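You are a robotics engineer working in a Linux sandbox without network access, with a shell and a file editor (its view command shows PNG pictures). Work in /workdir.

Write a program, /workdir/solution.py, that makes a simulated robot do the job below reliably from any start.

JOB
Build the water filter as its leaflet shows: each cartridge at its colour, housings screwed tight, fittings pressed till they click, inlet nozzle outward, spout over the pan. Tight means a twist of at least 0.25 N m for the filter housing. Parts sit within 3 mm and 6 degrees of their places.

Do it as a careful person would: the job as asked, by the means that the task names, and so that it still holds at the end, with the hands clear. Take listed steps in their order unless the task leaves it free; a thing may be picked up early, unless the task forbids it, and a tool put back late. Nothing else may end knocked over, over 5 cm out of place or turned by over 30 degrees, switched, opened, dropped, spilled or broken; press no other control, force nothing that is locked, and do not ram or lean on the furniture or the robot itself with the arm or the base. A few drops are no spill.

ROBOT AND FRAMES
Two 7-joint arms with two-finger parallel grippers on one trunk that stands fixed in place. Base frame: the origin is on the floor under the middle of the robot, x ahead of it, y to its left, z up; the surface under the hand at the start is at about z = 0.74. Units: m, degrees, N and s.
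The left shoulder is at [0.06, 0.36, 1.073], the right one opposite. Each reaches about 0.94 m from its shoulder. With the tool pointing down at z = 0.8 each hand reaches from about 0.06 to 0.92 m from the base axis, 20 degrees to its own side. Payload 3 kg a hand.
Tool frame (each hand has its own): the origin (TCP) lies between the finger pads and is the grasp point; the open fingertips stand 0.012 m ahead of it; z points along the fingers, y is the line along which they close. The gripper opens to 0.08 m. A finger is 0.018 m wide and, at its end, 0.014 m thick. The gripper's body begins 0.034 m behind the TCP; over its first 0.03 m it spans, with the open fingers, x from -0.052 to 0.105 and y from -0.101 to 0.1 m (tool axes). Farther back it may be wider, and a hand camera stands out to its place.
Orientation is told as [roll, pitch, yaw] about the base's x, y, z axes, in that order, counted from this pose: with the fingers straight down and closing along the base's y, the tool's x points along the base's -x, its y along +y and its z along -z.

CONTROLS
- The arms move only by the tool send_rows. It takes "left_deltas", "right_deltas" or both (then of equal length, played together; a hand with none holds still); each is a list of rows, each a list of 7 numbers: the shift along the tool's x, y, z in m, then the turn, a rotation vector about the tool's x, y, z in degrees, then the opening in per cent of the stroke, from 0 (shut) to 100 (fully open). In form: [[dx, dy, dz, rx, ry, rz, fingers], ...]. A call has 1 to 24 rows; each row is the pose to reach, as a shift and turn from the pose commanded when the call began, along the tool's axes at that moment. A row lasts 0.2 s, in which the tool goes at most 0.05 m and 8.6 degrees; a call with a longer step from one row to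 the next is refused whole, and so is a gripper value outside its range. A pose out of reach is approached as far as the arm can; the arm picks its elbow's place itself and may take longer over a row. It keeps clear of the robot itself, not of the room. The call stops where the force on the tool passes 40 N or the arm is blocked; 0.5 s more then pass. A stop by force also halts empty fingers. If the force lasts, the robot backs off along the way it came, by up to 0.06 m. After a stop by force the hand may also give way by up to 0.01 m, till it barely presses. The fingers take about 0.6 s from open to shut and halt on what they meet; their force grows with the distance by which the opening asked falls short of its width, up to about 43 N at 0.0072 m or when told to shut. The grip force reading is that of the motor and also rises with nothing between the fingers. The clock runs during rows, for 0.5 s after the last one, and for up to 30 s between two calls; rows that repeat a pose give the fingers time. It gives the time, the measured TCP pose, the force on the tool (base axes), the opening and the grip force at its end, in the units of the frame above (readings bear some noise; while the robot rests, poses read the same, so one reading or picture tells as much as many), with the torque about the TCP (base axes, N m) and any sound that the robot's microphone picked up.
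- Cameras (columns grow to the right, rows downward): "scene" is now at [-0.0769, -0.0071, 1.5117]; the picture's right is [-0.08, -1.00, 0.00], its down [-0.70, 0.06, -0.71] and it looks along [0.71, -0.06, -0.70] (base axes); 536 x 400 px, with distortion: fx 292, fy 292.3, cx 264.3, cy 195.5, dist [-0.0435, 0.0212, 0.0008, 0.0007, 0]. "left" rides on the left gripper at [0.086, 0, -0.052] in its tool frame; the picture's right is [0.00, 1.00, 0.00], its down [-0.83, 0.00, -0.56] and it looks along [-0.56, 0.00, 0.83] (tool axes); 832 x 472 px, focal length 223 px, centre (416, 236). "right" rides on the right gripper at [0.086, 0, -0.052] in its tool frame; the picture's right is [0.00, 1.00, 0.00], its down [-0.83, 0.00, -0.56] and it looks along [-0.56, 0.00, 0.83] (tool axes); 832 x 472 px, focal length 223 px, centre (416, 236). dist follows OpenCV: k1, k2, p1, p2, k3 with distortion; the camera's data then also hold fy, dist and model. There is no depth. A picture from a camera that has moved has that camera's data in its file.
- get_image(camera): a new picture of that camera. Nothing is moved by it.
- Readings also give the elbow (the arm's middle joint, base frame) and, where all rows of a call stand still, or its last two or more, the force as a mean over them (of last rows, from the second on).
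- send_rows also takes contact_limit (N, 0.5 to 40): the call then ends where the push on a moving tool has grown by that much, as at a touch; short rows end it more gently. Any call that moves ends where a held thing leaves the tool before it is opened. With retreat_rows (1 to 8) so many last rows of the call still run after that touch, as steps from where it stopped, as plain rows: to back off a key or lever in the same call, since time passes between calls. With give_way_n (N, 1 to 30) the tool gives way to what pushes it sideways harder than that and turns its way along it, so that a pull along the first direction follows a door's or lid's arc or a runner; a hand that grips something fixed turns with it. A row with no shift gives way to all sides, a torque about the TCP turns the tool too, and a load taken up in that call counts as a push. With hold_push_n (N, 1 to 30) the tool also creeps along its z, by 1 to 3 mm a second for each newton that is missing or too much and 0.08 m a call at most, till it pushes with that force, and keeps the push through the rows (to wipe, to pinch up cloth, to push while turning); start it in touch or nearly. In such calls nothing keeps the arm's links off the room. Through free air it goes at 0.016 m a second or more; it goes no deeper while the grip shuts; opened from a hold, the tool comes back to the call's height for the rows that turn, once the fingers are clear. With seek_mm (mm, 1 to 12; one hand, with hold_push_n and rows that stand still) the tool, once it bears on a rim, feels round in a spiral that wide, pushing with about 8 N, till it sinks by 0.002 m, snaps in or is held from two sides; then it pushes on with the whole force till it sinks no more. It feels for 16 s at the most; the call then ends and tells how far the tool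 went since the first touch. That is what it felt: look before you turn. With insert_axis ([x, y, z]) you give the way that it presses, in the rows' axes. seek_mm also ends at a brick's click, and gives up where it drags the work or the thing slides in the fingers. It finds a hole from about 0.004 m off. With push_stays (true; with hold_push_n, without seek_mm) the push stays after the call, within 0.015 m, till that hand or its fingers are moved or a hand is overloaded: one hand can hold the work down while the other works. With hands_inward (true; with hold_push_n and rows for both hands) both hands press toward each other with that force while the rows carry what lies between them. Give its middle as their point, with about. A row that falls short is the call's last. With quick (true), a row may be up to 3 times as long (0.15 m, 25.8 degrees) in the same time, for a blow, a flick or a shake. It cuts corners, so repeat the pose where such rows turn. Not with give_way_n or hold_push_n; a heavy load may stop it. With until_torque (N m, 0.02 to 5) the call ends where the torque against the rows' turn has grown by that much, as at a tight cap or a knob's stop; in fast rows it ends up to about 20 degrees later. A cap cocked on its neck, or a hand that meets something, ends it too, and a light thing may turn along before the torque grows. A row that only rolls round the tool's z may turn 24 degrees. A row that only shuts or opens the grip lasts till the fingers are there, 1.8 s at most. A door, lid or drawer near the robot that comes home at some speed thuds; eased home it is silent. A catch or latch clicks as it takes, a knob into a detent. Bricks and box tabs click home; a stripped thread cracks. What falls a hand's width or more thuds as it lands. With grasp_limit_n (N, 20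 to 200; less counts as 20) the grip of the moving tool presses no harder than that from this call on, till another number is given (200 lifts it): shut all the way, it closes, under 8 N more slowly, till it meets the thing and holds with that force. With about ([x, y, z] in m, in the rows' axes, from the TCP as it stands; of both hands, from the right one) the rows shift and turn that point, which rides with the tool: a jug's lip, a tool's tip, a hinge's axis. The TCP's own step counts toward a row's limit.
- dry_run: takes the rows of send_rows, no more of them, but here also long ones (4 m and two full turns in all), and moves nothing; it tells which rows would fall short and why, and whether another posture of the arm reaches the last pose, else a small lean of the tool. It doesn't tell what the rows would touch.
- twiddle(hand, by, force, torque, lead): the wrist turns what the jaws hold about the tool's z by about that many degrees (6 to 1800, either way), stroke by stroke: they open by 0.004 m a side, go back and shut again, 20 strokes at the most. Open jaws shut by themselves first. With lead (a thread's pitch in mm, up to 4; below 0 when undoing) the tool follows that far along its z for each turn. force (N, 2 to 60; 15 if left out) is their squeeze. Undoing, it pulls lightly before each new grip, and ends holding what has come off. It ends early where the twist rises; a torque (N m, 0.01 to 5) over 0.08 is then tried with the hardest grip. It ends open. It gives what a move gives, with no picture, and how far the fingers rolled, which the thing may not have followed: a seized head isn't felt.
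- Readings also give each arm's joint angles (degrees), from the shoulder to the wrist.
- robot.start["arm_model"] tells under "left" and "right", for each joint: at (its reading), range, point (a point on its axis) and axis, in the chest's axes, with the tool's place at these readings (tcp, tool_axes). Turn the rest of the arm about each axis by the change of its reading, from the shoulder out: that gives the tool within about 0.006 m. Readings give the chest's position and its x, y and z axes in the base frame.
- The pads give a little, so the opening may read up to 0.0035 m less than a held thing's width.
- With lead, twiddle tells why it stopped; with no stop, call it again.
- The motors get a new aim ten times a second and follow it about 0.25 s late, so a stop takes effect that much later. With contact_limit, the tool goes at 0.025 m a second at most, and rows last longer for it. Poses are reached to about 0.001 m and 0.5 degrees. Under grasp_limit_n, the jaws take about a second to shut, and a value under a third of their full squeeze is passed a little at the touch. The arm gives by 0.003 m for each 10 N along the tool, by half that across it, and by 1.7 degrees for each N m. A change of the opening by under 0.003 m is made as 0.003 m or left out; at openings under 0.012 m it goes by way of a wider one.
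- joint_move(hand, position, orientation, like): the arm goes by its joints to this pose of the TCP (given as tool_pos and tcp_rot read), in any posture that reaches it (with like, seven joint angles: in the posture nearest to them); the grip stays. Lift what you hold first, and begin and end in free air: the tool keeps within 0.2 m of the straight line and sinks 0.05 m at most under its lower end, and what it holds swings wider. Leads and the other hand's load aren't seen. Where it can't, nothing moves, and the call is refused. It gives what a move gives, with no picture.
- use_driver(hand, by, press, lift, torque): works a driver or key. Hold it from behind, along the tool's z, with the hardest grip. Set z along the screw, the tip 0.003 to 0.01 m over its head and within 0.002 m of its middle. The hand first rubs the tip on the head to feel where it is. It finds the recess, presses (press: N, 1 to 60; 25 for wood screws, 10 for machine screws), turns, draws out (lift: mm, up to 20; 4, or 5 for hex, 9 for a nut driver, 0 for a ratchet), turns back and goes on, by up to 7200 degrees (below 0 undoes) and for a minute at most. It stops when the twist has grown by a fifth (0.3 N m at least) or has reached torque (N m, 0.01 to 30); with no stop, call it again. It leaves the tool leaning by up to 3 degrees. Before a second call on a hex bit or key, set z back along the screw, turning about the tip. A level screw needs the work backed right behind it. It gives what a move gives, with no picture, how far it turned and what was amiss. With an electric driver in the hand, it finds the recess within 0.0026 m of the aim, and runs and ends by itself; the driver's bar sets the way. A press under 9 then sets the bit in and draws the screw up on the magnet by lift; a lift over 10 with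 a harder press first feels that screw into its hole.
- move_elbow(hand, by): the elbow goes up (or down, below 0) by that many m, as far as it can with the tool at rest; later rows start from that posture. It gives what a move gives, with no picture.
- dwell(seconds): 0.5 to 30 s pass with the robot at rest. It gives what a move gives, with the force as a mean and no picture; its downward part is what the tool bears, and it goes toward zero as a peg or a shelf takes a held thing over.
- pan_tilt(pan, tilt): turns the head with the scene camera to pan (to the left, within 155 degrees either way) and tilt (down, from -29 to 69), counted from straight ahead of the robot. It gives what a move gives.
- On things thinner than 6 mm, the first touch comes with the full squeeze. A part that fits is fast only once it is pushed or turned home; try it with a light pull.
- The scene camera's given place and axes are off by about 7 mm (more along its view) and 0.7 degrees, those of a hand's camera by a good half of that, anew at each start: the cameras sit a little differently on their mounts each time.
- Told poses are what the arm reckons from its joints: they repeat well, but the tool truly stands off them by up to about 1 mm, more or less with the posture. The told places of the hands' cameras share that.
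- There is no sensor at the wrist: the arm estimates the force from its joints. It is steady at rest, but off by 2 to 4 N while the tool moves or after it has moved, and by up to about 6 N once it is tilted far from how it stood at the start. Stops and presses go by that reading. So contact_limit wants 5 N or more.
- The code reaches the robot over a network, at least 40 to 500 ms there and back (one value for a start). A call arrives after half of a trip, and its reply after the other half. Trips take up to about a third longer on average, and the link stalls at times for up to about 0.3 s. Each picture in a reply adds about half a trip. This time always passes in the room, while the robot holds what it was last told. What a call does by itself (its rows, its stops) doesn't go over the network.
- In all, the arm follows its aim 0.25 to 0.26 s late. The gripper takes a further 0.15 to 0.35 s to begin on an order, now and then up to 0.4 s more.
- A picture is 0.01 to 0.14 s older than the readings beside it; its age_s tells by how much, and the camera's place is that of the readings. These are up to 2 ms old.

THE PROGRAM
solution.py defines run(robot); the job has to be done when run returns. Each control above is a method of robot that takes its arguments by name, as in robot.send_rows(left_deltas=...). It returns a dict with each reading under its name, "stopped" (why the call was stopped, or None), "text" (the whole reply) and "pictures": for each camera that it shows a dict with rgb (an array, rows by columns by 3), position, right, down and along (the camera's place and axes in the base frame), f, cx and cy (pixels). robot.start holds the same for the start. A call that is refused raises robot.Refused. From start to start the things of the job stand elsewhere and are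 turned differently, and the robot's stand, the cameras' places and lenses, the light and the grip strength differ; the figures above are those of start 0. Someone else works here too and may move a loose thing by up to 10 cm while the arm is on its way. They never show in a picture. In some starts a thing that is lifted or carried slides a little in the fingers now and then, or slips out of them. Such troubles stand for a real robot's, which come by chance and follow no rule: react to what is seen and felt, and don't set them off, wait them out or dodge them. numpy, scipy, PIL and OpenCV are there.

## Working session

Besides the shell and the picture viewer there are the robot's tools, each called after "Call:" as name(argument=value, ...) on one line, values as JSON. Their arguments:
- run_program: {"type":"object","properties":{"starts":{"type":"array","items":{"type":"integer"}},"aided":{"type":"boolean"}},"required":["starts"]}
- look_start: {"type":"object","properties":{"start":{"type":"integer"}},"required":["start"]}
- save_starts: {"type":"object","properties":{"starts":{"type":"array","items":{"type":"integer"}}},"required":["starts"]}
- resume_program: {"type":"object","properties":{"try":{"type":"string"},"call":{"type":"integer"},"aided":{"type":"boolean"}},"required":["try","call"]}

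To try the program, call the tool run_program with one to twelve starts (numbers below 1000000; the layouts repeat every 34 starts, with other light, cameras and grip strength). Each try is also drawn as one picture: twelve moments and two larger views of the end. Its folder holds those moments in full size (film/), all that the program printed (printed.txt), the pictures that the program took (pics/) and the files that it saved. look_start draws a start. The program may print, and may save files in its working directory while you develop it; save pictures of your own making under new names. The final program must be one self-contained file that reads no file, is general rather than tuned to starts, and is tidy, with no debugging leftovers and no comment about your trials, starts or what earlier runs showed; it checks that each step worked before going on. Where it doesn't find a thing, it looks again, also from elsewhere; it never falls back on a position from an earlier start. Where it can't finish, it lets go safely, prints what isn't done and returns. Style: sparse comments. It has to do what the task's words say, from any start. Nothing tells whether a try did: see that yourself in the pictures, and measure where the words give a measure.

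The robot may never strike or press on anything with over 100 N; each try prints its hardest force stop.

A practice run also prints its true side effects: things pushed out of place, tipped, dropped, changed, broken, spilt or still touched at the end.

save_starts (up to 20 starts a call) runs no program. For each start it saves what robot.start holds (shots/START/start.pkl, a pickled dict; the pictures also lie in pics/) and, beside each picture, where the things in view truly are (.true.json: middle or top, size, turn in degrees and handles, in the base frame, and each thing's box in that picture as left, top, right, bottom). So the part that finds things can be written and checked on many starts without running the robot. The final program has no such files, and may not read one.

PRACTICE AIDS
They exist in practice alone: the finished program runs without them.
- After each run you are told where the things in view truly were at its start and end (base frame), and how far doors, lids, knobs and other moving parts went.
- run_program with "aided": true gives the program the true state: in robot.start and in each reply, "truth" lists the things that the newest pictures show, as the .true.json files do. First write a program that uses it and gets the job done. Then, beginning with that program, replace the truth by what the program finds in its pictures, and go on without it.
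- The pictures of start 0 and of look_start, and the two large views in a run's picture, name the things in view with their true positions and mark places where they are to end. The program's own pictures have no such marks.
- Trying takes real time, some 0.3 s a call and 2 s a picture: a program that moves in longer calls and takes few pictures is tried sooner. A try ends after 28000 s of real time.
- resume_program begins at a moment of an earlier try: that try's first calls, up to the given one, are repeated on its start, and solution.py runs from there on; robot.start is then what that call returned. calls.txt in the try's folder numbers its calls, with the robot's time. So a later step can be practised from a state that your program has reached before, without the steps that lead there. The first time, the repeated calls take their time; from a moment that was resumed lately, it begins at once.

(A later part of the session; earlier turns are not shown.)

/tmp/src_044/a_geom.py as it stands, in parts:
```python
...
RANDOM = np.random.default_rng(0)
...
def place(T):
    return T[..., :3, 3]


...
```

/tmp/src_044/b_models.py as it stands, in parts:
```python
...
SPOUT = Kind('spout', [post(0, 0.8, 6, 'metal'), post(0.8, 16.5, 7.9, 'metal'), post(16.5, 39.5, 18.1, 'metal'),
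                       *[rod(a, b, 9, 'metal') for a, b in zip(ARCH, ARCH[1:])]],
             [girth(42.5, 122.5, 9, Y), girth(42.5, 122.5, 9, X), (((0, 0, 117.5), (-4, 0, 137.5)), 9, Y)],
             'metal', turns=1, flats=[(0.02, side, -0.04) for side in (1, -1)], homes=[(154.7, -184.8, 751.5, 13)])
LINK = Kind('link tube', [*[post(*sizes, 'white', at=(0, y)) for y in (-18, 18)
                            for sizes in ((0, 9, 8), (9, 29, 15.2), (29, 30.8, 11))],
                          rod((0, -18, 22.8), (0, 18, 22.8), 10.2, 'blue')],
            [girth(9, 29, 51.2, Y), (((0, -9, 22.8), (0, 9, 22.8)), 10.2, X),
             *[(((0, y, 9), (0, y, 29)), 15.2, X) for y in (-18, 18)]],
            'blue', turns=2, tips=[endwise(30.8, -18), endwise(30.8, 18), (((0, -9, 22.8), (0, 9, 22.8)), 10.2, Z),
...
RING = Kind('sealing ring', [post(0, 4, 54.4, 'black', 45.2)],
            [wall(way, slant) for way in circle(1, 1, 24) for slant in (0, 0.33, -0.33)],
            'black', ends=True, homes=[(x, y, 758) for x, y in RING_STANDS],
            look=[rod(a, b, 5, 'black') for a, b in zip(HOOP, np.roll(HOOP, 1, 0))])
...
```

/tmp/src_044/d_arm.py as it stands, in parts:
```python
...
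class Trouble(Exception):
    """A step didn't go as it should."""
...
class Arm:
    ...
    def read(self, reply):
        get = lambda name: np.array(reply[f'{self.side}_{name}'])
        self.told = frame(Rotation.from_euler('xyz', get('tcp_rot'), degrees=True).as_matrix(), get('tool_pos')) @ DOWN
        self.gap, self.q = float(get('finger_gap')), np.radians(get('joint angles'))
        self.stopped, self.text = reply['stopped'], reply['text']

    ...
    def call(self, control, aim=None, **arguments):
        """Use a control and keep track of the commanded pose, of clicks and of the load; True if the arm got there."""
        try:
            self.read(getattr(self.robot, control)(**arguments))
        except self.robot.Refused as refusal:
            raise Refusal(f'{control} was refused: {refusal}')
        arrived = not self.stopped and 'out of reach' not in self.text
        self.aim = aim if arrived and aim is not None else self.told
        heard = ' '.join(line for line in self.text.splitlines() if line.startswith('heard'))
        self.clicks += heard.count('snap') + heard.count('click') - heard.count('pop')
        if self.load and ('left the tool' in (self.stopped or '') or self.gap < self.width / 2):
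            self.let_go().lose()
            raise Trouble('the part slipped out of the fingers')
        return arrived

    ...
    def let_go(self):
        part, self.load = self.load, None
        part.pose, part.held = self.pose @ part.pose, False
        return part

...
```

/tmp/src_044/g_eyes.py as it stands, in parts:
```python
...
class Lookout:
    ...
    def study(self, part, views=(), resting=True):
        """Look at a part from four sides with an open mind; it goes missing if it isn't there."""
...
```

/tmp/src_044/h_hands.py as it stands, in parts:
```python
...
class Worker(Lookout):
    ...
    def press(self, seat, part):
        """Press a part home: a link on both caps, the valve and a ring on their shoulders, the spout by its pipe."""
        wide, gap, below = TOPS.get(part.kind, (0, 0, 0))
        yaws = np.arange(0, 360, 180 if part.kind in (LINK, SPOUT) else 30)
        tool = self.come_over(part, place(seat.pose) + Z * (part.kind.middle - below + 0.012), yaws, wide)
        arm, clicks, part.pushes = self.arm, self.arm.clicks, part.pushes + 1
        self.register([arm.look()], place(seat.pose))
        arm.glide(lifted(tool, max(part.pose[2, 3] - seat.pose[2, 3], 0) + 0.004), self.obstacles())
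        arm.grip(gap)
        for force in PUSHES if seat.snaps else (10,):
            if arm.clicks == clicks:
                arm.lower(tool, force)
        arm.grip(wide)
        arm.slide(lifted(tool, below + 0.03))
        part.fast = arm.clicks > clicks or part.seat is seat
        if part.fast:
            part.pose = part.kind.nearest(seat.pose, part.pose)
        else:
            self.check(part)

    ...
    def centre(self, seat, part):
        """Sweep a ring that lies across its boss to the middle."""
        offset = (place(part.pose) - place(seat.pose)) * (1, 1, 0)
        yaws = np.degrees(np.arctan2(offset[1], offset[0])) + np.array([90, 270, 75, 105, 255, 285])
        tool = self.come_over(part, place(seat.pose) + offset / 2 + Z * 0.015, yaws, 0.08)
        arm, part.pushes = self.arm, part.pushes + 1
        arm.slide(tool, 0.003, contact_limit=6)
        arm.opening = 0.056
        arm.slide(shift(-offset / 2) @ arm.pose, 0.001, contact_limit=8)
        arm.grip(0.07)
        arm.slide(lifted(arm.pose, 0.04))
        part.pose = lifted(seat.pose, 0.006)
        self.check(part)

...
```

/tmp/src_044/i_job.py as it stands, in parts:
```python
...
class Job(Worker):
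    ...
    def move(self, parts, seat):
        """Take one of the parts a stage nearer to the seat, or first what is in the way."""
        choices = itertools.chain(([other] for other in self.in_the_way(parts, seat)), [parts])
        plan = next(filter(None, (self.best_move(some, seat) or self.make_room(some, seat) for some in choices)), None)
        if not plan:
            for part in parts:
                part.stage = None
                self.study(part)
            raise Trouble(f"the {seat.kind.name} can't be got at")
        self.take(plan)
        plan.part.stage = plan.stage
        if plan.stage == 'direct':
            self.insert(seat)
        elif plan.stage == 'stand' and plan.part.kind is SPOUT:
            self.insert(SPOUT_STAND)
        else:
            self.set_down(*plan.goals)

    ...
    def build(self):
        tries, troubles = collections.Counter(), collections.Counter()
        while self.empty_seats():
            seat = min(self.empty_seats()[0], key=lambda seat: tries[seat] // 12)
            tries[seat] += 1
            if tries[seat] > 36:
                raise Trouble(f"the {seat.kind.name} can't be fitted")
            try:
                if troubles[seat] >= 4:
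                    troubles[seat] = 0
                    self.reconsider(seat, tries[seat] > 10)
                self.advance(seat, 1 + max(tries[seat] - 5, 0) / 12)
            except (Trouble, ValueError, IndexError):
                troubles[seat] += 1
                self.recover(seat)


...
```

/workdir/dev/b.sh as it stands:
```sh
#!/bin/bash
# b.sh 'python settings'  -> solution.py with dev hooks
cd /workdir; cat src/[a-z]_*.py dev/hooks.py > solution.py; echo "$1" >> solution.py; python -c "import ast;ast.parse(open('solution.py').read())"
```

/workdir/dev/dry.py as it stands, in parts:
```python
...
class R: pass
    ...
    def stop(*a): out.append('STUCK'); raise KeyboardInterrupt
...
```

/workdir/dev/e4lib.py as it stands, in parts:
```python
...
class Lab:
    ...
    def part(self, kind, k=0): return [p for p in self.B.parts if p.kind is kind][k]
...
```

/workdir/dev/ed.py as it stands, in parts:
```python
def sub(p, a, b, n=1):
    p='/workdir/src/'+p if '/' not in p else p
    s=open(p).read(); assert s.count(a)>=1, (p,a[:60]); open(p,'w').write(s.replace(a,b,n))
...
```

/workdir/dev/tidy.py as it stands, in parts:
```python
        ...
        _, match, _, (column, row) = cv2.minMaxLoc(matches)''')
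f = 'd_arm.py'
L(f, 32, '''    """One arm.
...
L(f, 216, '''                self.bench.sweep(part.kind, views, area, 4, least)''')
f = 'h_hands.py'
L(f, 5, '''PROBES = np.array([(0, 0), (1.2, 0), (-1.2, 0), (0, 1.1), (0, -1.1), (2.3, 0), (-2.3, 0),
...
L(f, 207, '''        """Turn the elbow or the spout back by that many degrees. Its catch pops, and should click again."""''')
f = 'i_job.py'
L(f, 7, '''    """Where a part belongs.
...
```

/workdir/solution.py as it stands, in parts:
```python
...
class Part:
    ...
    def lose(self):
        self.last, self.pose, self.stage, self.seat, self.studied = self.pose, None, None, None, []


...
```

View /workdir/dev/o.png

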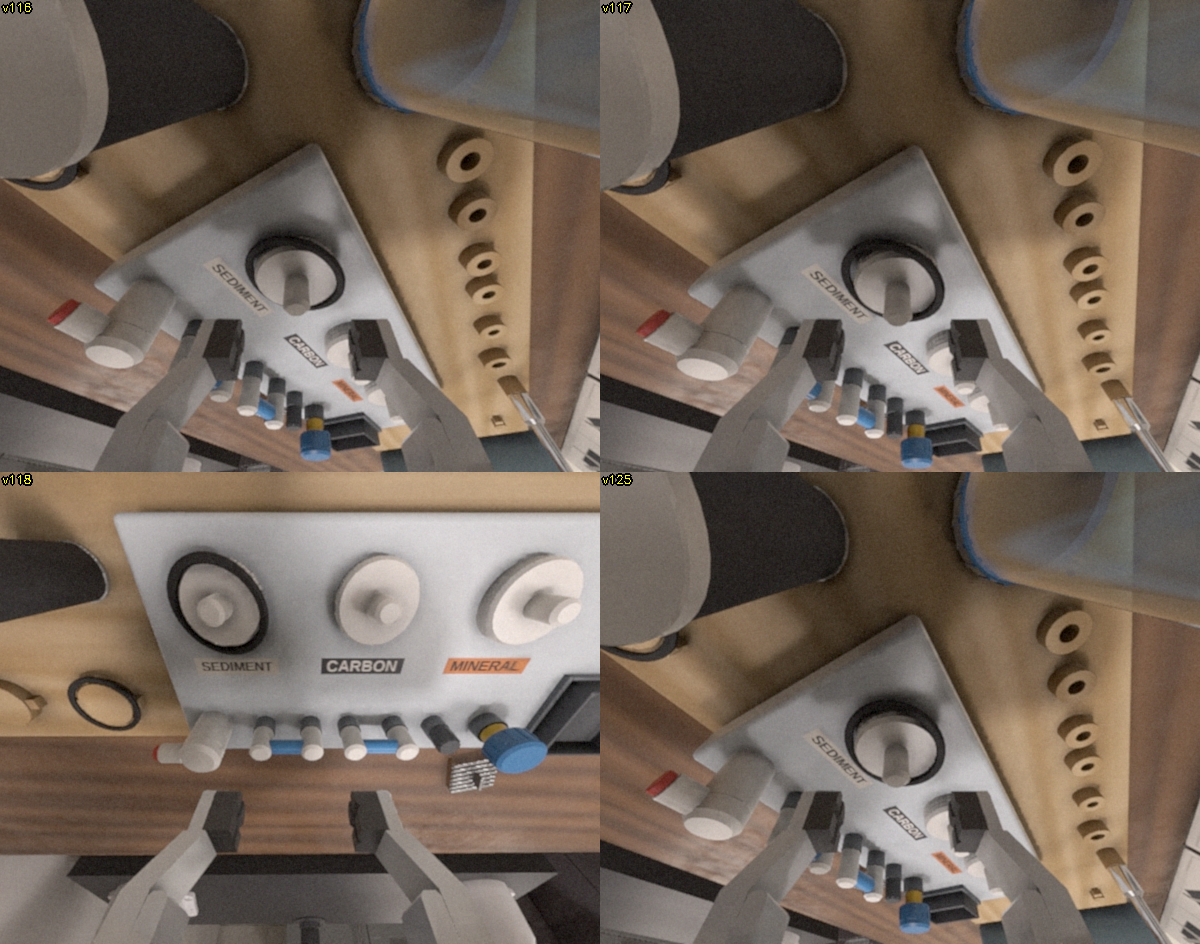

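```bash
cd /workdir; sed -n '70,200p' dev/hooks.py | grep -n "STOP\|RESUME\|TROUBLES" | cut -c1-200; rm -rf /tmp/src_046; cp -r src /tmp/src_046
dev/py - <<'E'
from ed import sub
sub('h_hands.py', "place(seat.pose) + offset / 2 + Z * 0.015, yaws, 0.08)", "place(seat.pose) + offset / 2 + Z * 0.012, yaws, 0.08)")
sub('h_hands.py', """        yaws = np.arange(0, 360, 180 if part.kind in (LINK, SPOUT) else 30)
""", """        yaws = np.arange(0, 360, 180 if part.kind in (LINK, SPOUT) else 30)
        yaws = RANDOM.permutation(yaws)[:3] if part.kind is RING and part.pushes else yaws
""")
sub('i_job.py', """                part.stage = None
                self.study(part)""", """                part.stage, part.pushes = None, 0
                self.study(part)""")
E
diff -r /tmp/src_046 src
```

```text
50:    if _S['calls'] > LIMIT or _time.time() - _S['t0'] > REAL or SEATS.index(seat) >= STOP: raise KeyboardInterrupt
55:        if _S['troubles'] > TROUBLES: raise KeyboardInterrupt
61:    restore(job, _S['resume']) if RESUME else old(job, robot)
63:RESUME, LIMIT, REAL, STOP, TROUBLES = None, 4000, 9000, 99, 12
67:    if RESUME:
68:        _S['resume'] = pickle.load(open(RESUME, 'rb')); r.start = _S['resume']['start']
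diff -r /tmp/src_046/h_hands.py src/h_hands.py
197a198
>         yaws = RANDOM.permutation(yaws)[:3] if part.kind is RING and part.pushes else yaws
231c232
<         tool = self.come_over(part, place(seat.pose) + offset / 2 + Z * 0.015, yaws, 0.08)
---
>         tool = self.come_over(part, place(seat.pose) + offset / 2 + Z * 0.012, yaws, 0.08)
diff -r /tmp/src_046/i_job.py src/i_job.py
165c165
<                 part.stage = None
---
>                 part.stage, part.pushes = None, 0
```

```bash
cd /workdir; dev/b.sh 'RESUME="/workdir/runs/046_start252/ck0740.pkl"; STOP=10; TROUBLES=3'
```

```text
(no output)
```

Call:
resume_program(try="046_start252", call=740)

```text
start 252: the program ran to its end; ended at 1209 s after 12 calls; force stops 1, the hardest at 40 N; side effects: none; picture: runs/047_start252/film.png
truly, at the start (base frame, m): sealing ring middle [0.583, 0.285, 0.76], turned -90.0 degrees; sediment cartridge middle [0.701, 0.242, 0.796], turned -62.0 degrees; sealing ring middle [0.583, 0.195, 0.76], turned -90.0 degrees; carbon cartridge middle [0.681, 0.17, 0.796], turned 163.0 degrees; sealing ring middle [0.678, -0.42, 0.76], turned -90.0 degrees; mineral cartridge middle [0.717, 0.306, 0.796], turned -113.0 degrees; inlet sieve middle [0.819, -0.322, 0.753], turned 7.0 degrees; drip pan middle [0.512, -0.331, 0.754], turned 134.0 degrees; drip grid middle [0.477, -0.176, 0.752], turned -73.0 degrees; spout collar middle [0.763, -0.385, 0.762], turned -90.0 degrees; filter housing middle [0.788, 0.308, 0.776], turned 0.0 degrees; filter housing middle [0.79, 0.21, 0.775], turned 0.0 degrees; filter housing middle [0.765, 0.134, 0.809], turned -90.0 degrees; link tube middle [0.804, -0.066, 0.754], turned -155.0 degrees; link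 tube middle [0.822, -0.002, 0.752], turned -162.0 degrees; inlet elbow middle [0.623, -0.272, 0.76], turned 13.0 degrees
truly, at the end (base frame, m): sealing ring middle [0.668, 0.07, 0.781], turned -123.0 degrees; sediment cartridge middle [0.7, 0.242, 0.796], turned -63.0 degrees; sealing ring middle [0.583, 0.195, 0.76], turned -90.0 degrees; carbon cartridge middle [0.68, 0.17, 0.796], turned 163.0 degrees; sealing ring middle [0.677, -0.42, 0.76], turned -90.0 degrees; mineral cartridge middle [0.716, 0.306, 0.796], turned -113.0 degrees; drip pan middle [0.587, -0.191, 0.788], turned 90.0 degrees; drip grid middle [0.477, -0.176, 0.752], turned -73.0 degrees; spout collar middle [0.673, -0.19, 0.783], turned 96.0 degrees; filter housing middle [0.788, 0.308, 0.777], turned 27.0 degrees; filter housing middle [0.789, 0.21, 0.775], turned 0.0 degrees; filter housing middle [0.764, 0.134, 0.809], turned -90.0 degrees; link tube middle [0.578, -0.029, 0.798], turned 90.0 degrees; link tube middle [0.578, 0.037, 0.798], turned 90.0 degrees; inlet elbow middle [0.578, 0.104, 0.799], turned -90.0 degrees; flush stopper middle [0.578, -0.079, 0.795], turned -141.0 degrees
cut short
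```

```bash
cd /workdir; dev/py - <<'E'
from ed import sub
sub('i_job.py', """            except (Trouble, ValueError, IndexError):
                troubles[seat] += 1
""", """            except (Trouble, ValueError, IndexError) as trouble:
                print('Trying again:', trouble)
                troubles[seat] += 1
""")
sub('d_arm.py', """            self.let_go().lose()
            raise Trouble('the part slipped out of the fingers')""", """            part = self.let_go()
            part.lose()
            raise Trouble(f'the {part.kind.name} slipped out of the fingers')""")
E
diff -r /tmp/src_046 src; cat src/[a-z]_*.py > solution.py; python -c "import ast;ast.parse(open('solution.py').read())"; awk 'length>120' solution.py | wc -l; grep -n "hooks\|pickle\|open(" solution.py; cp solution.py /tmp/solution_clean_048.py; for s in 259 261 262 263 264 265 266 267 272 273; do ls -d runs/*_start$s shots/$s 2>/dev/null; done
```

```text
diff -r /tmp/src_046/d_arm.py src/d_arm.py
167,168c167,169
<             self.let_go().lose()
<             raise Trouble('the part slipped out of the fingers')
---
>             part = self.let_go()
>             part.lose()
>             raise Trouble(f'the {part.kind.name} slipped out of the fingers')
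diff -r /tmp/src_046/h_hands.py src/h_hands.py
197a198
>         yaws = RANDOM.permutation(yaws)[:3] if part.kind is RING and part.pushes else yaws
231c232
<         tool = self.come_over(part, place(seat.pose) + offset / 2 + Z * 0.015, yaws, 0.08)
---
>         tool = self.come_over(part, place(seat.pose) + offset / 2 + Z * 0.012, yaws, 0.08)
diff -r /tmp/src_046/i_job.py src/i_job.py
165c165
<                 part.stage = None
---
>                 part.stage, part.pushes = None, 0
274c274,275
<             except (Trouble, ValueError, IndexError):
---
>             except (Trouble, ValueError, IndexError) as trouble:
>                 print('Trying again:', trouble)
0
```

Call:
run_program(starts=[259,261,262,263,264,265,266,267,272,273])

```text
start 259: the program ran to its end; ended at 2359 s after 1188 calls; force stops 0; side effects: none; picture: runs/048_start259/film.png
truly, at the start (base frame, m): sealing ring middle [0.583, 0.485, 0.76], turned -90.0 degrees; sediment cartridge middle [0.689, 0.428, 0.796], turned 144.0 degrees; sealing ring middle [0.583, 0.395, 0.76], turned -90.0 degrees; carbon cartridge middle [0.693, 0.366, 0.796], turned -30.0 degrees; sealing ring middle [0.678, -0.22, 0.76], turned -90.0 degrees; mineral cartridge middle [0.694, 0.517, 0.796], turned -91.0 degrees; inlet sieve middle [0.63, -0.288, 0.749], turned 33.0 degrees; drip pan middle [0.573, -0.095, 0.758], turned -144.0 degrees; drip grid middle [0.553, -0.2, 0.761], turned -127.0 degrees; spout collar middle [0.763, -0.185, 0.762], turned -90.0 degrees; filter housing middle [0.796, 0.538, 0.775], turned -47.0 degrees; filter housing middle [0.765, 0.422, 0.809], turned -90.0 degrees; filter housing middle [0.765, 0.334, 0.809], turned -90.0 degrees; link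 tube middle [0.825, 0.089, 0.752], turned -42.0 degrees; link tube middle [0.744, 0.147, 0.756], turned -53.0 degrees; inlet elbow middle [0.766, -0.26, 0.76], turned -73.0 degrees
truly, at the end (base frame, m): sealing ring middle [0.669, 0.271, 0.781], turned -110.0 degrees; sediment cartridge middle [0.669, 0.27, 0.838], turned 121.0 degrees; sealing ring middle [0.669, 0.1, 0.781], turned -88.0 degrees; carbon cartridge middle [0.669, 0.185, 0.838], turned -88.0 degrees; sealing ring middle [0.669, 0.186, 0.781], turned -26.0 degrees; mineral cartridge middle [0.669, 0.101, 0.838], turned -158.0 degrees; drip pan middle [0.59, 0.011, 0.788], turned -90.0 degrees; drip grid middle [0.591, 0.012, 0.795], turned -90.0 degrees; spout collar middle [0.674, 0.011, 0.783], turned -31.0 degrees; filter housing middle [0.669, 0.101, 0.843], turned 29.0 degrees; filter housing middle [0.669, 0.271, 0.843], turned 72.0 degrees; filter housing middle [0.669, 0.186, 0.843], turned 53.0 degrees; link tube middle [0.579, 0.238, 0.798], turned 90.0 degrees; link tube middle [0.579, 0.172, 0.798], turned 90.0 degrees; inlet elbow middle [0.579, 0.305, 0.799], turned -91.0 degrees; flush stopper middle [0.579, 0.122, 0.795], turned -71.0 degrees
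Trying again: the inlet sieve can't be got at

start 261: the program ran to its end; ended at 2314 s after 1038 calls; force stops 0; side effects: none; picture: runs/048_start261/film.png
truly, at the start (base frame, m): sealing ring middle [0.633, 0.285, 0.76], turned -90.0 degrees; sediment cartridge middle [0.762, 0.248, 0.796], turned 163.0 degrees; sealing ring middle [0.633, 0.195, 0.76], turned -90.0 degrees; carbon cartridge middle [0.753, 0.188, 0.796], turned -65.0 degrees; sealing ring middle [0.728, -0.42, 0.76], turned -90.0 degrees; mineral cartridge middle [0.7, 0.299, 0.796], turned 151.0 degrees; inlet sieve middle [0.869, -0.467, 0.753], turned 41.0 degrees; drip pan middle [0.586, -0.298, 0.758], turned 95.0 degrees; drip grid middle [0.583, -0.437, 0.757], turned 146.0 degrees; spout collar middle [0.813, -0.385, 0.762], turned -90.0 degrees; filter housing middle [0.841, 0.306, 0.775], turned 0.0 degrees; filter housing middle [0.867, 0.213, 0.774], turned -27.0 degrees; filter housing middle [0.815, 0.134, 0.809], turned -90.0 degrees; link tube middle [0.89, -0.145, 0.747], turned 91.0 degrees; link tube middle [0.891, 0.049, 0.747], turned -126.0 degrees; inlet elbow middle [0.728, -0.296, 0.769], turned -90.0 degrees
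truly, at the end (base frame, m): sediment cartridge middle [0.721, 0.07, 0.838], turned 144.0 degrees; carbon cartridge middle [0.72, -0.015, 0.838], turned -96.0 degrees; mineral cartridge middle [0.719, -0.099, 0.838], turned 69.0 degrees; drip pan middle [0.639, -0.188, 0.788], turned 89.0 degrees; drip grid middle [0.639, -0.188, 0.795], turned 90.0 degrees; spout collar middle [0.723, -0.189, 0.783], turned -150.0 degrees; filter housing middle [0.721, -0.014, 0.843], turned -130.0 degrees; filter housing middle [0.719, -0.099, 0.843], turned -46.0 degrees; filter housing middle [0.722, 0.071, 0.843], turned 71.0 degrees; link tube middle [0.631, 0.039, 0.798], turned 89.0 degrees; link tube middle [0.63, -0.027, 0.798], turned 89.0 degrees; inlet elbow middle [0.632, 0.106, 0.799], turned -91.0 degrees; flush stopper middle [0.63, -0.077, 0.795], turned -123.0 degrees; tap knob middle [0.629, -0.119, 0.811], turned -92.0 degrees; filter spout middle [0.683, -0.19, 0.86], turned -89.0 degrees
Trying again: the arm was stopped on its way: stopped in row 2 (right hand): the force on the tool changed by as much as was asked; the commanded pose now lies on the row's line, as far along as the tool got
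Trying again: the link tube isn't to be seen in the fingers

start 262: the program ran to its end; ended at 4152 s after 2148 calls; force stops 0; side effects: none; picture: runs/048_start262/film.png
truly, at the start (base frame, m): sealing ring middle [0.583, 0.385, 0.76], turned -90.0 degrees; sediment cartridge middle [0.668, 0.342, 0.796], turned -90.0 degrees; sealing ring middle [0.583, 0.295, 0.76], turned -90.0 degrees; carbon cartridge middle [0.668, 0.274, 0.796], turned -90.0 degrees; sealing ring middle [0.678, -0.32, 0.76], turned -90.0 degrees; mineral cartridge middle [0.658, 0.435, 0.796], turned 72.0 degrees; inlet sieve middle [0.745, -0.372, 0.762], turned -12.0 degrees; drip pan middle [0.514, -0.264, 0.754], turned 99.0 degrees; drip grid middle [0.564, -0.341, 0.761], turned -1.0 degrees; spout collar middle [0.763, -0.285, 0.762], turned -90.0 degrees; filter housing middle [0.761, 0.436, 0.776], turned -4.0 degrees; filter housing middle [0.73, 0.336, 0.776], turned -87.0 degrees; filter housing middle [0.843, 0.215, 0.768], turned 8.0 degrees; link tube middle [0.758, 0.098, 0.756], turned -118.0 degrees; link tube middle [0.823, 0.063, 0.752], turned -14.0 degrees; inlet elbow middle [0.8, -0.238, 0.76], turned -4.0 degrees
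truly, at the end (base frame, m): sediment cartridge middle [0.667, 0.17, 0.838], turned -117.0 degrees; sealing ring middle [0.668, 0.17, 0.781], turned -162.0 degrees; carbon cartridge middle [0.668, 0.085, 0.838], turned -100.0 degrees; sealing ring middle [0.668, 0.0, 0.781], turned -50.0 degrees; mineral cartridge middle [0.668, 0.0, 0.838], turned 20.0 degrees; drip pan middle [0.589, -0.09, 0.788], turned 90.0 degrees; drip grid middle [0.589, -0.09, 0.795], turned 90.0 degrees; spout collar middle [0.673, -0.089, 0.783], turned -60.0 degrees; filter housing middle [0.612, 0.059, 0.807], turned 179.0 degrees; filter housing middle [0.668, 0.17, 0.843], turned -42.0 degrees; filter housing middle [0.668, 0.085, 0.843], turned 120.0 degrees; link tube middle [0.578, 0.137, 0.798], turned 90.0 degrees; link tube middle [0.578, 0.071, 0.798], turned 90.0 degrees; inlet elbow middle [0.577, 0.204, 0.799], turned -89.0 degrees; flush stopper middle [0.578, 0.021, 0.795], turned -115.0 degrees; tap valve middle [0.578, -0.021, 0.797], turned -101.0 degrees
Trying again: the tap valve isn't where it was
Trying again: the filter housing has met something above its seat
Trying again: the filter housing can't be got at
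Trying again: the filter housing can't be got at
Trying again: the filter housing can't be got at
Trying again: the filter housing can't be got at
Trying again: the filter housing can't be got at
Trying again: the filter housing can't be got at
Trying again: the filter housing can't be got at
Trying again: the filter housing can't be got at
Trying again: the filter housing can't be got at
Trying again: the filter housing can't be got at
Trying again: the filter housing can't be got at
Trying again: the filter housing can't be got at
Trying again: the filter housing can't be got at
Trying again: the filter housing can't be got at
Trying again: the filter housing can't be got at
Trying again: the filter housing can't be got at
Trying again: the filter housing can't be got at
Trying again: the filter housing can't be got at
Trying again: the filter housing can't be got at
Trying again: the filter housing can't be got at
Trying again: the filter housing can't be got at
Trying again: the filter housing can't be got at
Trying again: the filter housing can't be got at
Trying again: the filter housing can't be got at
Trying again: the filter housing can't be got at
Trying again: the filter housing can't be got at
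Trying again: the filter housing can't be got at
Trying again: the filter housing can't be got at
Trying again: the filter housing can't be got at
Trying again: the filter housing can't be got at
Trying again: the filter housing can't be got at
Trying again: the filter housing can't be got at
Trying again: the filter housing can't be got at
Trying again: the filter housing can't be got at
Trying again: the filter housing can't be got at
Trying again: the filter housing can't be got at
Stopped: the filter housing can't be fitted
Not fitted: filter housing, spout

start 263: the program ran to its end; ended at 1711 s after 968 calls; force stops 0; side effects: none; picture: runs/048_start263/film.png
truly, at the start (base frame, m): sealing ring middle [0.583, 0.285, 0.76], turned -90.0 degrees; sediment cartridge middle [0.668, 0.242, 0.796], turned -90.0 degrees; sealing ring middle [0.583, 0.195, 0.76], turned -90.0 degrees; carbon cartridge middle [0.703, 0.161, 0.796], turned -55.0 degrees; sealing ring middle [0.678, -0.42, 0.76], turned -90.0 degrees; mineral cartridge middle [0.652, 0.335, 0.796], turned 113.0 degrees; inlet sieve middle [0.806, -0.299, 0.762], turned 120.0 degrees; drip pan middle [0.593, -0.3, 0.758], turned -90.0 degrees; drip grid middle [0.462, -0.222, 0.752], turned -11.0 degrees; spout collar middle [0.763, -0.385, 0.762], turned -90.0 degrees; filter housing middle [0.842, 0.308, 0.767], turned 5.0 degrees; filter housing middle [0.765, 0.222, 0.809], turned -90.0 degrees; filter housing middle [0.805, 0.146, 0.775], turned 0.0 degrees; link tube middle [0.82, 0.002, 0.752], turned 62.0 degrees; link tube middle [0.825, -0.129, 0.747], turned -88.0 degrees; inlet elbow middle [0.678, -0.296, 0.769], turned -90.0 degrees
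truly, at the end (base frame, m): sediment cartridge middle [0.669, 0.071, 0.838], turned -115.0 degrees; sealing ring middle [0.668, -0.014, 0.781], turned -91.0 degrees; carbon cartridge middle [0.668, -0.014, 0.838], turned -77.0 degrees; mineral cartridge middle [0.668, -0.099, 0.838], turned 68.0 degrees; drip pan middle [0.589, -0.188, 0.788], turned -90.0 degrees; drip grid middle [0.59, -0.188, 0.795], turned -90.0 degrees; spout collar middle [0.673, -0.189, 0.783], turned 150.0 degrees; filter housing middle [0.668, -0.099, 0.843], turned 109.0 degrees; filter housing middle [0.669, 0.071, 0.843], turned 60.0 degrees; filter housing middle [0.669, -0.014, 0.843], turned -10.0 degrees; link tube middle [0.579, -0.028, 0.798], turned 90.0 degrees; link tube middle [0.579, 0.038, 0.798], turned 90.0 degrees; inlet elbow middle [0.579, 0.105, 0.799], turned -92.0 degrees; flush stopper middle [0.578, -0.078, 0.795], turned -93.0 degrees; tap knob middle [0.578, -0.12, 0.811], turned -175.0 degrees; filter spout middle [0.632, -0.19, 0.86], turned -89.0 degrees

start 264: the program ran to its end; ended at 2382 s after 1211 calls; force stops 0; side effects: none; picture: runs/048_start264/film.png
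truly, at the start (base frame, m): sealing ring middle [0.583, 0.285, 0.76], turned -90.0 degrees; sediment cartridge middle [0.649, 0.247, 0.796], turned -159.0 degrees; sealing ring middle [0.583, 0.195, 0.76], turned -90.0 degrees; carbon cartridge middle [0.737, 0.215, 0.796], turned 69.0 degrees; sealing ring middle [0.678, -0.42, 0.76], turned -90.0 degrees; mineral cartridge middle [0.666, 0.343, 0.796], turned -86.0 degrees; inlet sieve middle [0.79, -0.332, 0.762], turned 2.0 degrees; drip pan middle [0.431, -0.258, 0.749], turned 38.0 degrees; drip grid middle [0.524, -0.392, 0.759], turned 84.0 degrees; spout collar middle [0.763, -0.385, 0.762], turned -90.0 degrees; filter housing middle [0.754, 0.343, 0.775], turned 90.0 degrees; filter housing middle [0.851, 0.245, 0.768], turned 0.0 degrees; filter housing middle [0.765, 0.134, 0.809], turned -90.0 degrees; link tube middle [0.786, -0.002, 0.756], turned 112.0 degrees; link tube middle [0.762, -0.193, 0.756], turned 163.0 degrees; inlet elbow middle [0.748, -0.467, 0.76], turned 144.0 degrees
truly, at the end (base frame, m): sealing ring middle [0.669, 0.07, 0.781], turned -88.0 degrees; sediment cartridge middle [0.669, 0.07, 0.838], turned 174.0 degrees; sealing ring middle [0.668, -0.099, 0.781], turned -149.0 degrees; carbon cartridge middle [0.668, -0.015, 0.838], turned 47.0 degrees; sealing ring middle [0.668, -0.015, 0.781], turned -27.0 degrees; mineral cartridge middle [0.668, -0.1, 0.838], turned -131.0 degrees; drip pan middle [0.589, -0.19, 0.788], turned 90.0 degrees; drip grid middle [0.59, -0.189, 0.795], turned 90.0 degrees; spout collar middle [0.673, -0.189, 0.783], turned -121.0 degrees; filter housing middle [0.669, -0.015, 0.843], turned -155.0 degrees; filter housing middle [0.668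, -0.1, 0.843], turned -8.0 degrees; filter housing middle [0.669, 0.07, 0.843], turned 107.0 degrees; link tube middle [0.579, 0.038, 0.798], turned 90.0 degrees; link tube middle [0.579, -0.028, 0.798], turned 90.0 degrees; inlet elbow middle [0.579, 0.104, 0.799], turned -90.0 degrees; flush stopper middle [0.579, -0.078, 0.795], turned 178.0 degrees
Trying again: the arm was stopped on its way: stopped in row 2 (left hand): the force on the tool changed by as much as was asked; the commanded pose now lies on the row's line, as far along as the tool got
Trying again: the link tube slipped out of the fingers
Trying again: the drip grid lies otherwise than it seemed
Trying again: the place is out of reach

start 265: the program ran to its end; ended at 2335 s after 1134 calls; force stops 1, the hardest at 40 N; side effects: none; picture: runs/048_start265/film.png
truly, at the start (base frame, m): sealing ring middle [0.633, 0.385, 0.76], turned -90.0 degrees; sediment cartridge middle [0.718, 0.342, 0.796], turned -90.0 degrees; sealing ring middle [0.633, 0.295, 0.76], turned -90.0 degrees; carbon cartridge middle [0.718, 0.274, 0.796], turned -90.0 degrees; sealing ring middle [0.728, -0.32, 0.76], turned -90.0 degrees; mineral cartridge middle [0.733, 0.423, 0.796], turned 136.0 degrees; inlet sieve middle [0.878, -0.318, 0.745], turned 87.0 degrees; drip pan middle [0.651, -0.256, 0.758], turned -159.0 degrees; drip grid middle [0.546, -0.242, 0.752], turned -169.0 degrees; spout collar middle [0.813, -0.285, 0.762], turned -90.0 degrees; filter housing middle [0.843, 0.4, 0.775], turned 0.0 degrees; filter housing middle [0.815, 0.322, 0.809], turned -90.0 degrees; filter housing middle [0.843, 0.23, 0.775], turned 0.0 degrees; link tube middle [0.801, -0.012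, 0.756], turned 129.0 degrees; link tube middle [0.821, 0.075, 0.766], turned -90.0 degrees; inlet elbow middle [0.728, -0.196, 0.769], turned -90.0 degrees
truly, at the end (base frame, m): sealing ring middle [0.719, 0.17, 0.781], turned -119.0 degrees; sediment cartridge middle [0.719, 0.17, 0.838], turned -102.0 degrees; carbon cartridge middle [0.719, 0.085, 0.838], turned -114.0 degrees; mineral cartridge middle [0.719, 0.0, 0.838], turned 81.0 degrees; drip pan middle [0.64, -0.09, 0.788], turned -90.0 degrees; drip grid middle [0.641, -0.089, 0.795], turned -90.0 degrees; spout collar middle [0.724, -0.089, 0.783], turned -79.0 degrees; filter housing middle [0.72, 0.0, 0.843], turned 15.0 degrees; filter housing middle [0.72, 0.17, 0.843], turned 72.0 degrees; filter housing middle [0.72, 0.085, 0.843], turned 46.0 degrees; link tube middle [0.63, 0.071, 0.798], turned 90.0 degrees; link tube middle [0.63, 0.137, 0.798], turned -90.0 degrees; inlet elbow middle [0.63, 0.204, 0.799], turned -89.0 degrees; flush stopper middle [0.63, 0.021, 0.795], turned -87.0 degrees; tap knob middle [0.629, -0.021, 0.811], turned -124.0 degrees; filter spout middle [0.684, -0.09, 0.86], turned -89.0 degrees
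Trying again: the arm was stopped on its way: stopped in row 2 (left hand): the force on the tool changed by as much as was asked; the commanded pose now lies on the row's line, as far along as the tool got
Trying again: the link tube isn't where it was
Trying again: the flush stopper slipped out of the fingers

start 266: the program ran to its end; ended at 2083 s after 1164 calls; force stops 0; side effects: none; picture: runs/048_start266/film.png
truly, at the start (base frame, m): sealing ring middle [0.583, 0.285, 0.76], turned -90.0 degrees; sediment cartridge middle [0.667, 0.289, 0.796], turned 70.0 degrees; sealing ring middle [0.583, 0.195, 0.76], turned -90.0 degrees; carbon cartridge middle [0.694, 0.172, 0.796], turned 29.0 degrees; sealing ring middle [0.678, -0.42, 0.76], turned -90.0 degrees; mineral cartridge middle [0.632, 0.345, 0.796], turned -177.0 degrees; inlet sieve middle [0.658, -0.356, 0.762], turned -124.0 degrees; drip pan middle [0.435, -0.282, 0.749], turned -34.0 degrees; drip grid middle [0.523, -0.399, 0.759], turned 102.0 degrees; spout collar middle [0.763, -0.385, 0.762], turned -90.0 degrees; filter housing middle [0.761, 0.336, 0.775], turned 90.0 degrees; filter housing middle [0.789, 0.213, 0.775], turned 0.0 degrees; filter housing middle [0.765, 0.134, 0.809], turned -90.0 degrees; link tube middle [0.811, -0.139, 0.756], turned -77.0 degrees; link tube middle [0.805, -0.041, 0.756], turned -87.0 degrees; inlet elbow middle [0.811, -0.459, 0.759], turned -138.0 degrees
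truly, at the end (base frame, m): sealing ring middle [0.67, 0.071, 0.781], turned -118.0 degrees; sediment cartridge middle [0.669, 0.071, 0.838], turned 62.0 degrees; sealing ring middle [0.669, -0.014, 0.781], turned -88.0 degrees; carbon cartridge middle [0.669, -0.015, 0.838], turned -3.0 degrees; sealing ring middle [0.669, -0.099, 0.781], turned -90.0 degrees; mineral cartridge middle [0.668, -0.1, 0.838], turned 152.0 degrees; drip pan middle [0.589, -0.188, 0.788], turned -90.0 degrees; drip grid middle [0.59, -0.188, 0.795], turned 90.0 degrees; spout collar middle [0.673, -0.189, 0.783], turned 119.0 degrees; filter housing middle [0.668, -0.099, 0.843], turned 12.0 degrees; filter housing middle [0.669, -0.014, 0.843], turned 0.0 degrees; filter housing middle [0.67, 0.071, 0.843], turned 79.0 degrees; link tube middle [0.579, -0.028, 0.798], turned 90.0 degrees; link tube middle [0.579, 0.038, 0.798], turned 90.0 degrees; inlet elbow middle [0.58, 0.105, 0.799], turned -90.0 degrees; flush stopper middle [0.579, -0.078, 0.795], turned -153.0 degrees
Trying again: the fingers have missed the inlet elbow
Trying again: the mineral cartridge slipped out of the fingers

start 267: the program ran to its end; ended at 2061 s after 963 calls; force stops 0; side effects: none; picture: runs/048_start267/film.png
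truly, at the start (base frame, m): sealing ring middle [0.583, 0.335, 0.76], turned -90.0 degrees; sediment cartridge middle [0.699, 0.293, 0.796], turned -51.0 degrees; sealing ring middle [0.583, 0.245, 0.76], turned -90.0 degrees; carbon cartridge middle [0.704, 0.216, 0.796], turned 165.0 degrees; sealing ring middle [0.678, -0.37, 0.76], turned -90.0 degrees; mineral cartridge middle [0.656, 0.366, 0.796], turned -50.0 degrees; inlet sieve middle [0.823, -0.245, 0.753], turned 121.0 degrees; drip pan middle [0.568, -0.243, 0.758], turned 68.0 degrees; drip grid middle [0.428, -0.393, 0.752], turned -132.0 degrees; spout collar middle [0.763, -0.335, 0.762], turned -90.0 degrees; filter housing middle [0.748, 0.384, 0.776], turned 17.0 degrees; filter housing middle [0.803, 0.281, 0.775], turned 0.0 degrees; filter housing middle [0.765, 0.184, 0.809], turned -90.0 degrees; link tube middle [0.78, -0.149, 0.756], turned -159.0 degrees; link tube middle [0.758, 0.024, 0.764], turned -4.0 degrees; inlet elbow middle [0.757, -0.266, 0.76], turned -25.0 degrees
truly, at the end (base frame, m): sealing ring middle [0.668, 0.12, 0.781], turned -120.0 degrees; sediment cartridge middle [0.668, 0.121, 0.838], turned -80.0 degrees; sealing ring middle [0.667, 0.036, 0.781], turned -89.0 degrees; carbon cartridge middle [0.668, 0.036, 0.838], turned 126.0 degrees; mineral cartridge middle [0.667, -0.05, 0.838], turned -92.0 degrees; drip pan middle [0.589, -0.14, 0.788], turned 90.0 degrees; drip grid middle [0.59, -0.139, 0.795], turned -90.0 degrees; spout collar middle [0.672, -0.139, 0.783], turned -60.0 degrees; filter housing middle [0.668, -0.05, 0.843], turned 37.0 degrees; filter housing middle [0.668, 0.035, 0.843], turned 80.0 degrees; filter housing middle [0.668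, 0.12, 0.843], turned 88.0 degrees; link tube middle [0.578, 0.022, 0.798], turned 90.0 degrees; link tube middle [0.578, 0.088, 0.798], turned 90.0 degrees; inlet elbow middle [0.578, 0.154, 0.799], turned -90.0 degrees; flush stopper middle [0.578, -0.029, 0.795], turned -96.0 degrees; tap knob middle [0.578, -0.07, 0.811], turned 91.0 degrees
Trying again: the filter housing has met something above its seat

start 272: the program ran to its end; ended at 2219 s after 1218 calls; force stops 0; side effects: none; picture: runs/048_start272/film.png
truly, at the start (base frame, m): sealing ring middle [0.633, 0.235, 0.76], turned -90.0 degrees; sediment cartridge middle [0.695, 0.223, 0.796], turned -84.0 degrees; sealing ring middle [0.633, 0.145, 0.76], turned -90.0 degrees; carbon cartridge middle [0.694, 0.144, 0.796], turned 2.0 degrees; sealing ring middle [0.728, -0.47, 0.76], turned -90.0 degrees; mineral cartridge middle [0.685, 0.294, 0.796], turned -90.0 degrees; inlet sieve middle [0.677, -0.45, 0.762], turned -178.0 degrees; drip pan middle [0.604, -0.427, 0.758], turned 17.0 degrees; drip grid middle [0.53, -0.246, 0.752], turned -112.0 degrees; spout collar middle [0.813, -0.435, 0.762], turned -90.0 degrees; filter housing middle [0.767, 0.296, 0.776], turned 18.0 degrees; filter housing middle [0.85, 0.171, 0.775], turned 0.0 degrees; filter housing middle [0.815, 0.084, 0.809], turned -90.0 degrees; link tube middle [0.845, -0.186, 0.756], turned -69.0 degrees; link tube middle [0.864, -0.242, 0.752], turned 165.0 degrees; inlet elbow middle [0.861, -0.386, 0.762], turned 30.0 degrees
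truly, at the end (base frame, m): sealing ring middle [0.718, -0.149, 0.781], turned -72.0 degrees; sediment cartridge middle [0.72, 0.02, 0.838], turned -90.0 degrees; sealing ring middle [0.719, -0.065, 0.781], turned -116.0 degrees; carbon cartridge middle [0.719, -0.065, 0.838], turned -32.0 degrees; sealing ring middle [0.72, 0.02, 0.781], turned -29.0 degrees; mineral cartridge middle [0.718, -0.15, 0.838], turned 112.0 degrees; drip pan middle [0.639, -0.239, 0.788], turned 90.0 degrees; drip grid middle [0.64, -0.24, 0.795], turned -90.0 degrees; spout collar middle [0.723, -0.239, 0.783], turned -90.0 degrees; filter housing middle [0.719, -0.065, 0.843], turned 31.0 degrees; filter housing middle [0.719, -0.15, 0.843], turned 21.0 degrees; filter housing middle [0.72, 0.02, 0.843], turned 64.0 degrees; link tube middle [0.63, -0.012, 0.798], turned 90.0 degrees; link tube middle [0.629, -0.078, 0.798], turned 90.0 degrees; inlet elbow middle [0.63, 0.055, 0.799], turned -90.0 degrees; flush stopper middle [0.629, -0.128, 0.795], turned -132.0 degrees
Trying again: there is no room for the fingers
Trying again: the inlet elbow lies otherwise than it seemed

start 273: the program ran to its end; ended at 2165 s after 1162 calls; force stops 0; side effects: none; picture: runs/048_start273/film.png
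truly, at the start (base frame, m): sealing ring middle [0.583, 0.335, 0.76], turned -90.0 degrees; sediment cartridge middle [0.668, 0.32, 0.796], turned -172.0 degrees; sealing ring middle [0.583, 0.245, 0.76], turned -90.0 degrees; carbon cartridge middle [0.668, 0.224, 0.796], turned -90.0 degrees; sealing ring middle [0.678, -0.37, 0.76], turned -90.0 degrees; mineral cartridge middle [0.727, 0.38, 0.796], turned 10.0 degrees; inlet sieve middle [0.803, -0.33, 0.762], turned -160.0 degrees; drip pan middle [0.593, -0.25, 0.758], turned -90.0 degrees; drip grid middle [0.431, -0.213, 0.752], turned -154.0 degrees; spout collar middle [0.763, -0.335, 0.762], turned -90.0 degrees; filter housing middle [0.811, 0.35, 0.774], turned -103.0 degrees; filter housing middle [0.807, 0.268, 0.776], turned 0.0 degrees; filter housing middle [0.852, 0.125, 0.767], turned 0.0 degrees; link tube middle [0.826, -0.121, 0.751], turned -111.0 degrees; link tube middle [0.804, 0.025, 0.756], turned -94.0 degrees; inlet elbow middle [0.699, -0.28, 0.76], turned -115.0 degrees
truly, at the end (base frame, m): sediment cartridge middle [0.668, 0.119, 0.838], turned -178.0 degrees; carbon cartridge middle [0.668, 0.034, 0.838], turned -99.0 degrees; sealing ring middle [0.668, -0.05, 0.781], turned -60.0 degrees; mineral cartridge middle [0.668, -0.051, 0.838], turned -33.0 degrees; drip pan middle [0.59, -0.14, 0.788], turned -90.0 degrees; drip grid middle [0.591, -0.14, 0.795], turned -90.0 degrees; spout collar middle [0.673, -0.14, 0.783], turned -4.0 degrees; filter housing middle [0.669, 0.035, 0.843], turned 53.0 degrees; filter housing middle [0.669, 0.12, 0.843], turned -151.0 degrees; filter housing middle [0.669, -0.05, 0.843], turned 11.0 degrees; link tube middle [0.579,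 0.087, 0.798], turned -90.0 degrees; link tube middle [0.579, 0.021, 0.798], turned 90.0 degrees; inlet elbow middle [0.579, 0.154, 0.799], turned -90.0 degrees; flush stopper middle [0.579, -0.029, 0.794], turned 157.0 degrees; tap knob middle [0.579, -0.071, 0.811], turned -172.0 degrees; filter spout middle [0.633, -0.141, 0.86], turned -89.0 degrees
Trying again: the flush stopper isn't where it was
Trying again: the place is out of reach
```

```bash
cd /workdir
dev/py dev/endspout.py 048; cp dev/o.png dev/spouts048.png; ls runs/048_start262/film; awk '{print $1,$2,$4}' runs/048_start262/calls.txt | grep -n twiddle; ls runs/048_start262/pics | grep png | sort -n | awk -F_ '$1>800 && $1<1250' | tr '\n' ' '
```

```text
runs/048_start259 right cal 0.64 yaw 0.6 off [1.3 0.3 0. ] edges 0.47
runs/048_start261 right cal 0.73 yaw 0.3 off [ 0.6  0.5 -0.7] edges 0.52
runs/048_start262 right cal 0.72 yaw -2.5 off [-0.2 -0.8  0.1] edges 0.25
runs/048_start263 right cal 0.74 yaw 0.8 off [ 0.2  0.4 -0.7] edges 0.52
runs/048_start264 right cal 0.62 yaw 1.2 off [ 0.8  0.5 -0.5] edges 0.47
runs/048_start265 right cal 0.66 yaw 0.1 off [ 1.2 -0.3 -0.6] edges 0.50
runs/048_start266 right cal 0.69 yaw -0.2 off [-0.   0.1 -1.2] edges 0.50
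runs/048_start267 right cal 0.70 yaw 0.7 off [ 0.   0.3 -0.9] edges 0.52
runs/048_start272 right cal 0.73 yaw 1.6 off [ 0.1 -0.  -0.8] edges 0.53
runs/048_start273 right cal 0.73 yaw 0.4 off [ 0.8 -0.6 -0.7] edges 0.53
00_0s.png
01_105s.png
02_213s.png
03_328s.png
04_623s.png
05_944s.png
06_1288s.png
07_1874s.png
08_2626s.png
09_3080s.png
10_3596s.png
11_4152s.png
946:946 1531.5 twiddle
1000:1000 1682.5 twiddle
806_left.png 809_left.png 818_left.png 824_left.png 830_left.png 834_left.png 840_left.png 843_left.png 851_left.png 858_left.png 864_left.png 868_left.png 874_left.png 877_left.png 885_left.png 891_left.png 898_left.png 901_left.png 904_left.png 907_left.png 911_left.png 914_left.png 922_left.png 929_left.png 939_left.png 943_left.png 946_left.png 950_left.png 953_left.png 957_left.png 963_left.png 970_left.png 973_left.png 982_left.png 989_left.png 992_left.png 998_left.png 1002_left.png 1011_left.png 1015_left.png 1020_left.png 1023_left.png 1033_left.png 1041_left.png 1044_left.png 1051_left.png 1057_left.png 1066_left.png 1069_left.png 1072_left.png 1075_left.png 1078_left.png 1083_left.png 1090_left.png 1095_left.png 1100_left.png 1105_left.png 1109_left.png 1114_left.png 1119_left.png 1124_left.png 1129_left.png 1134_left.png 1139_left.png 1144_left.png 1151_left.png 1157_left.png 1162_left.png 1166_left.png 1170_left.png 1174_left.png 1177_left.png 1180_left.png 1185_left.png 1189_left.png 1192_left.png 1198_left.png 1202_left.png 1205_left.png 1210_left.png 1213_left.png 1217_left.png 1222_left.png 1225_left.png 1229_left.png 1236_left.png 1242_left.png 1247_left.png 
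```

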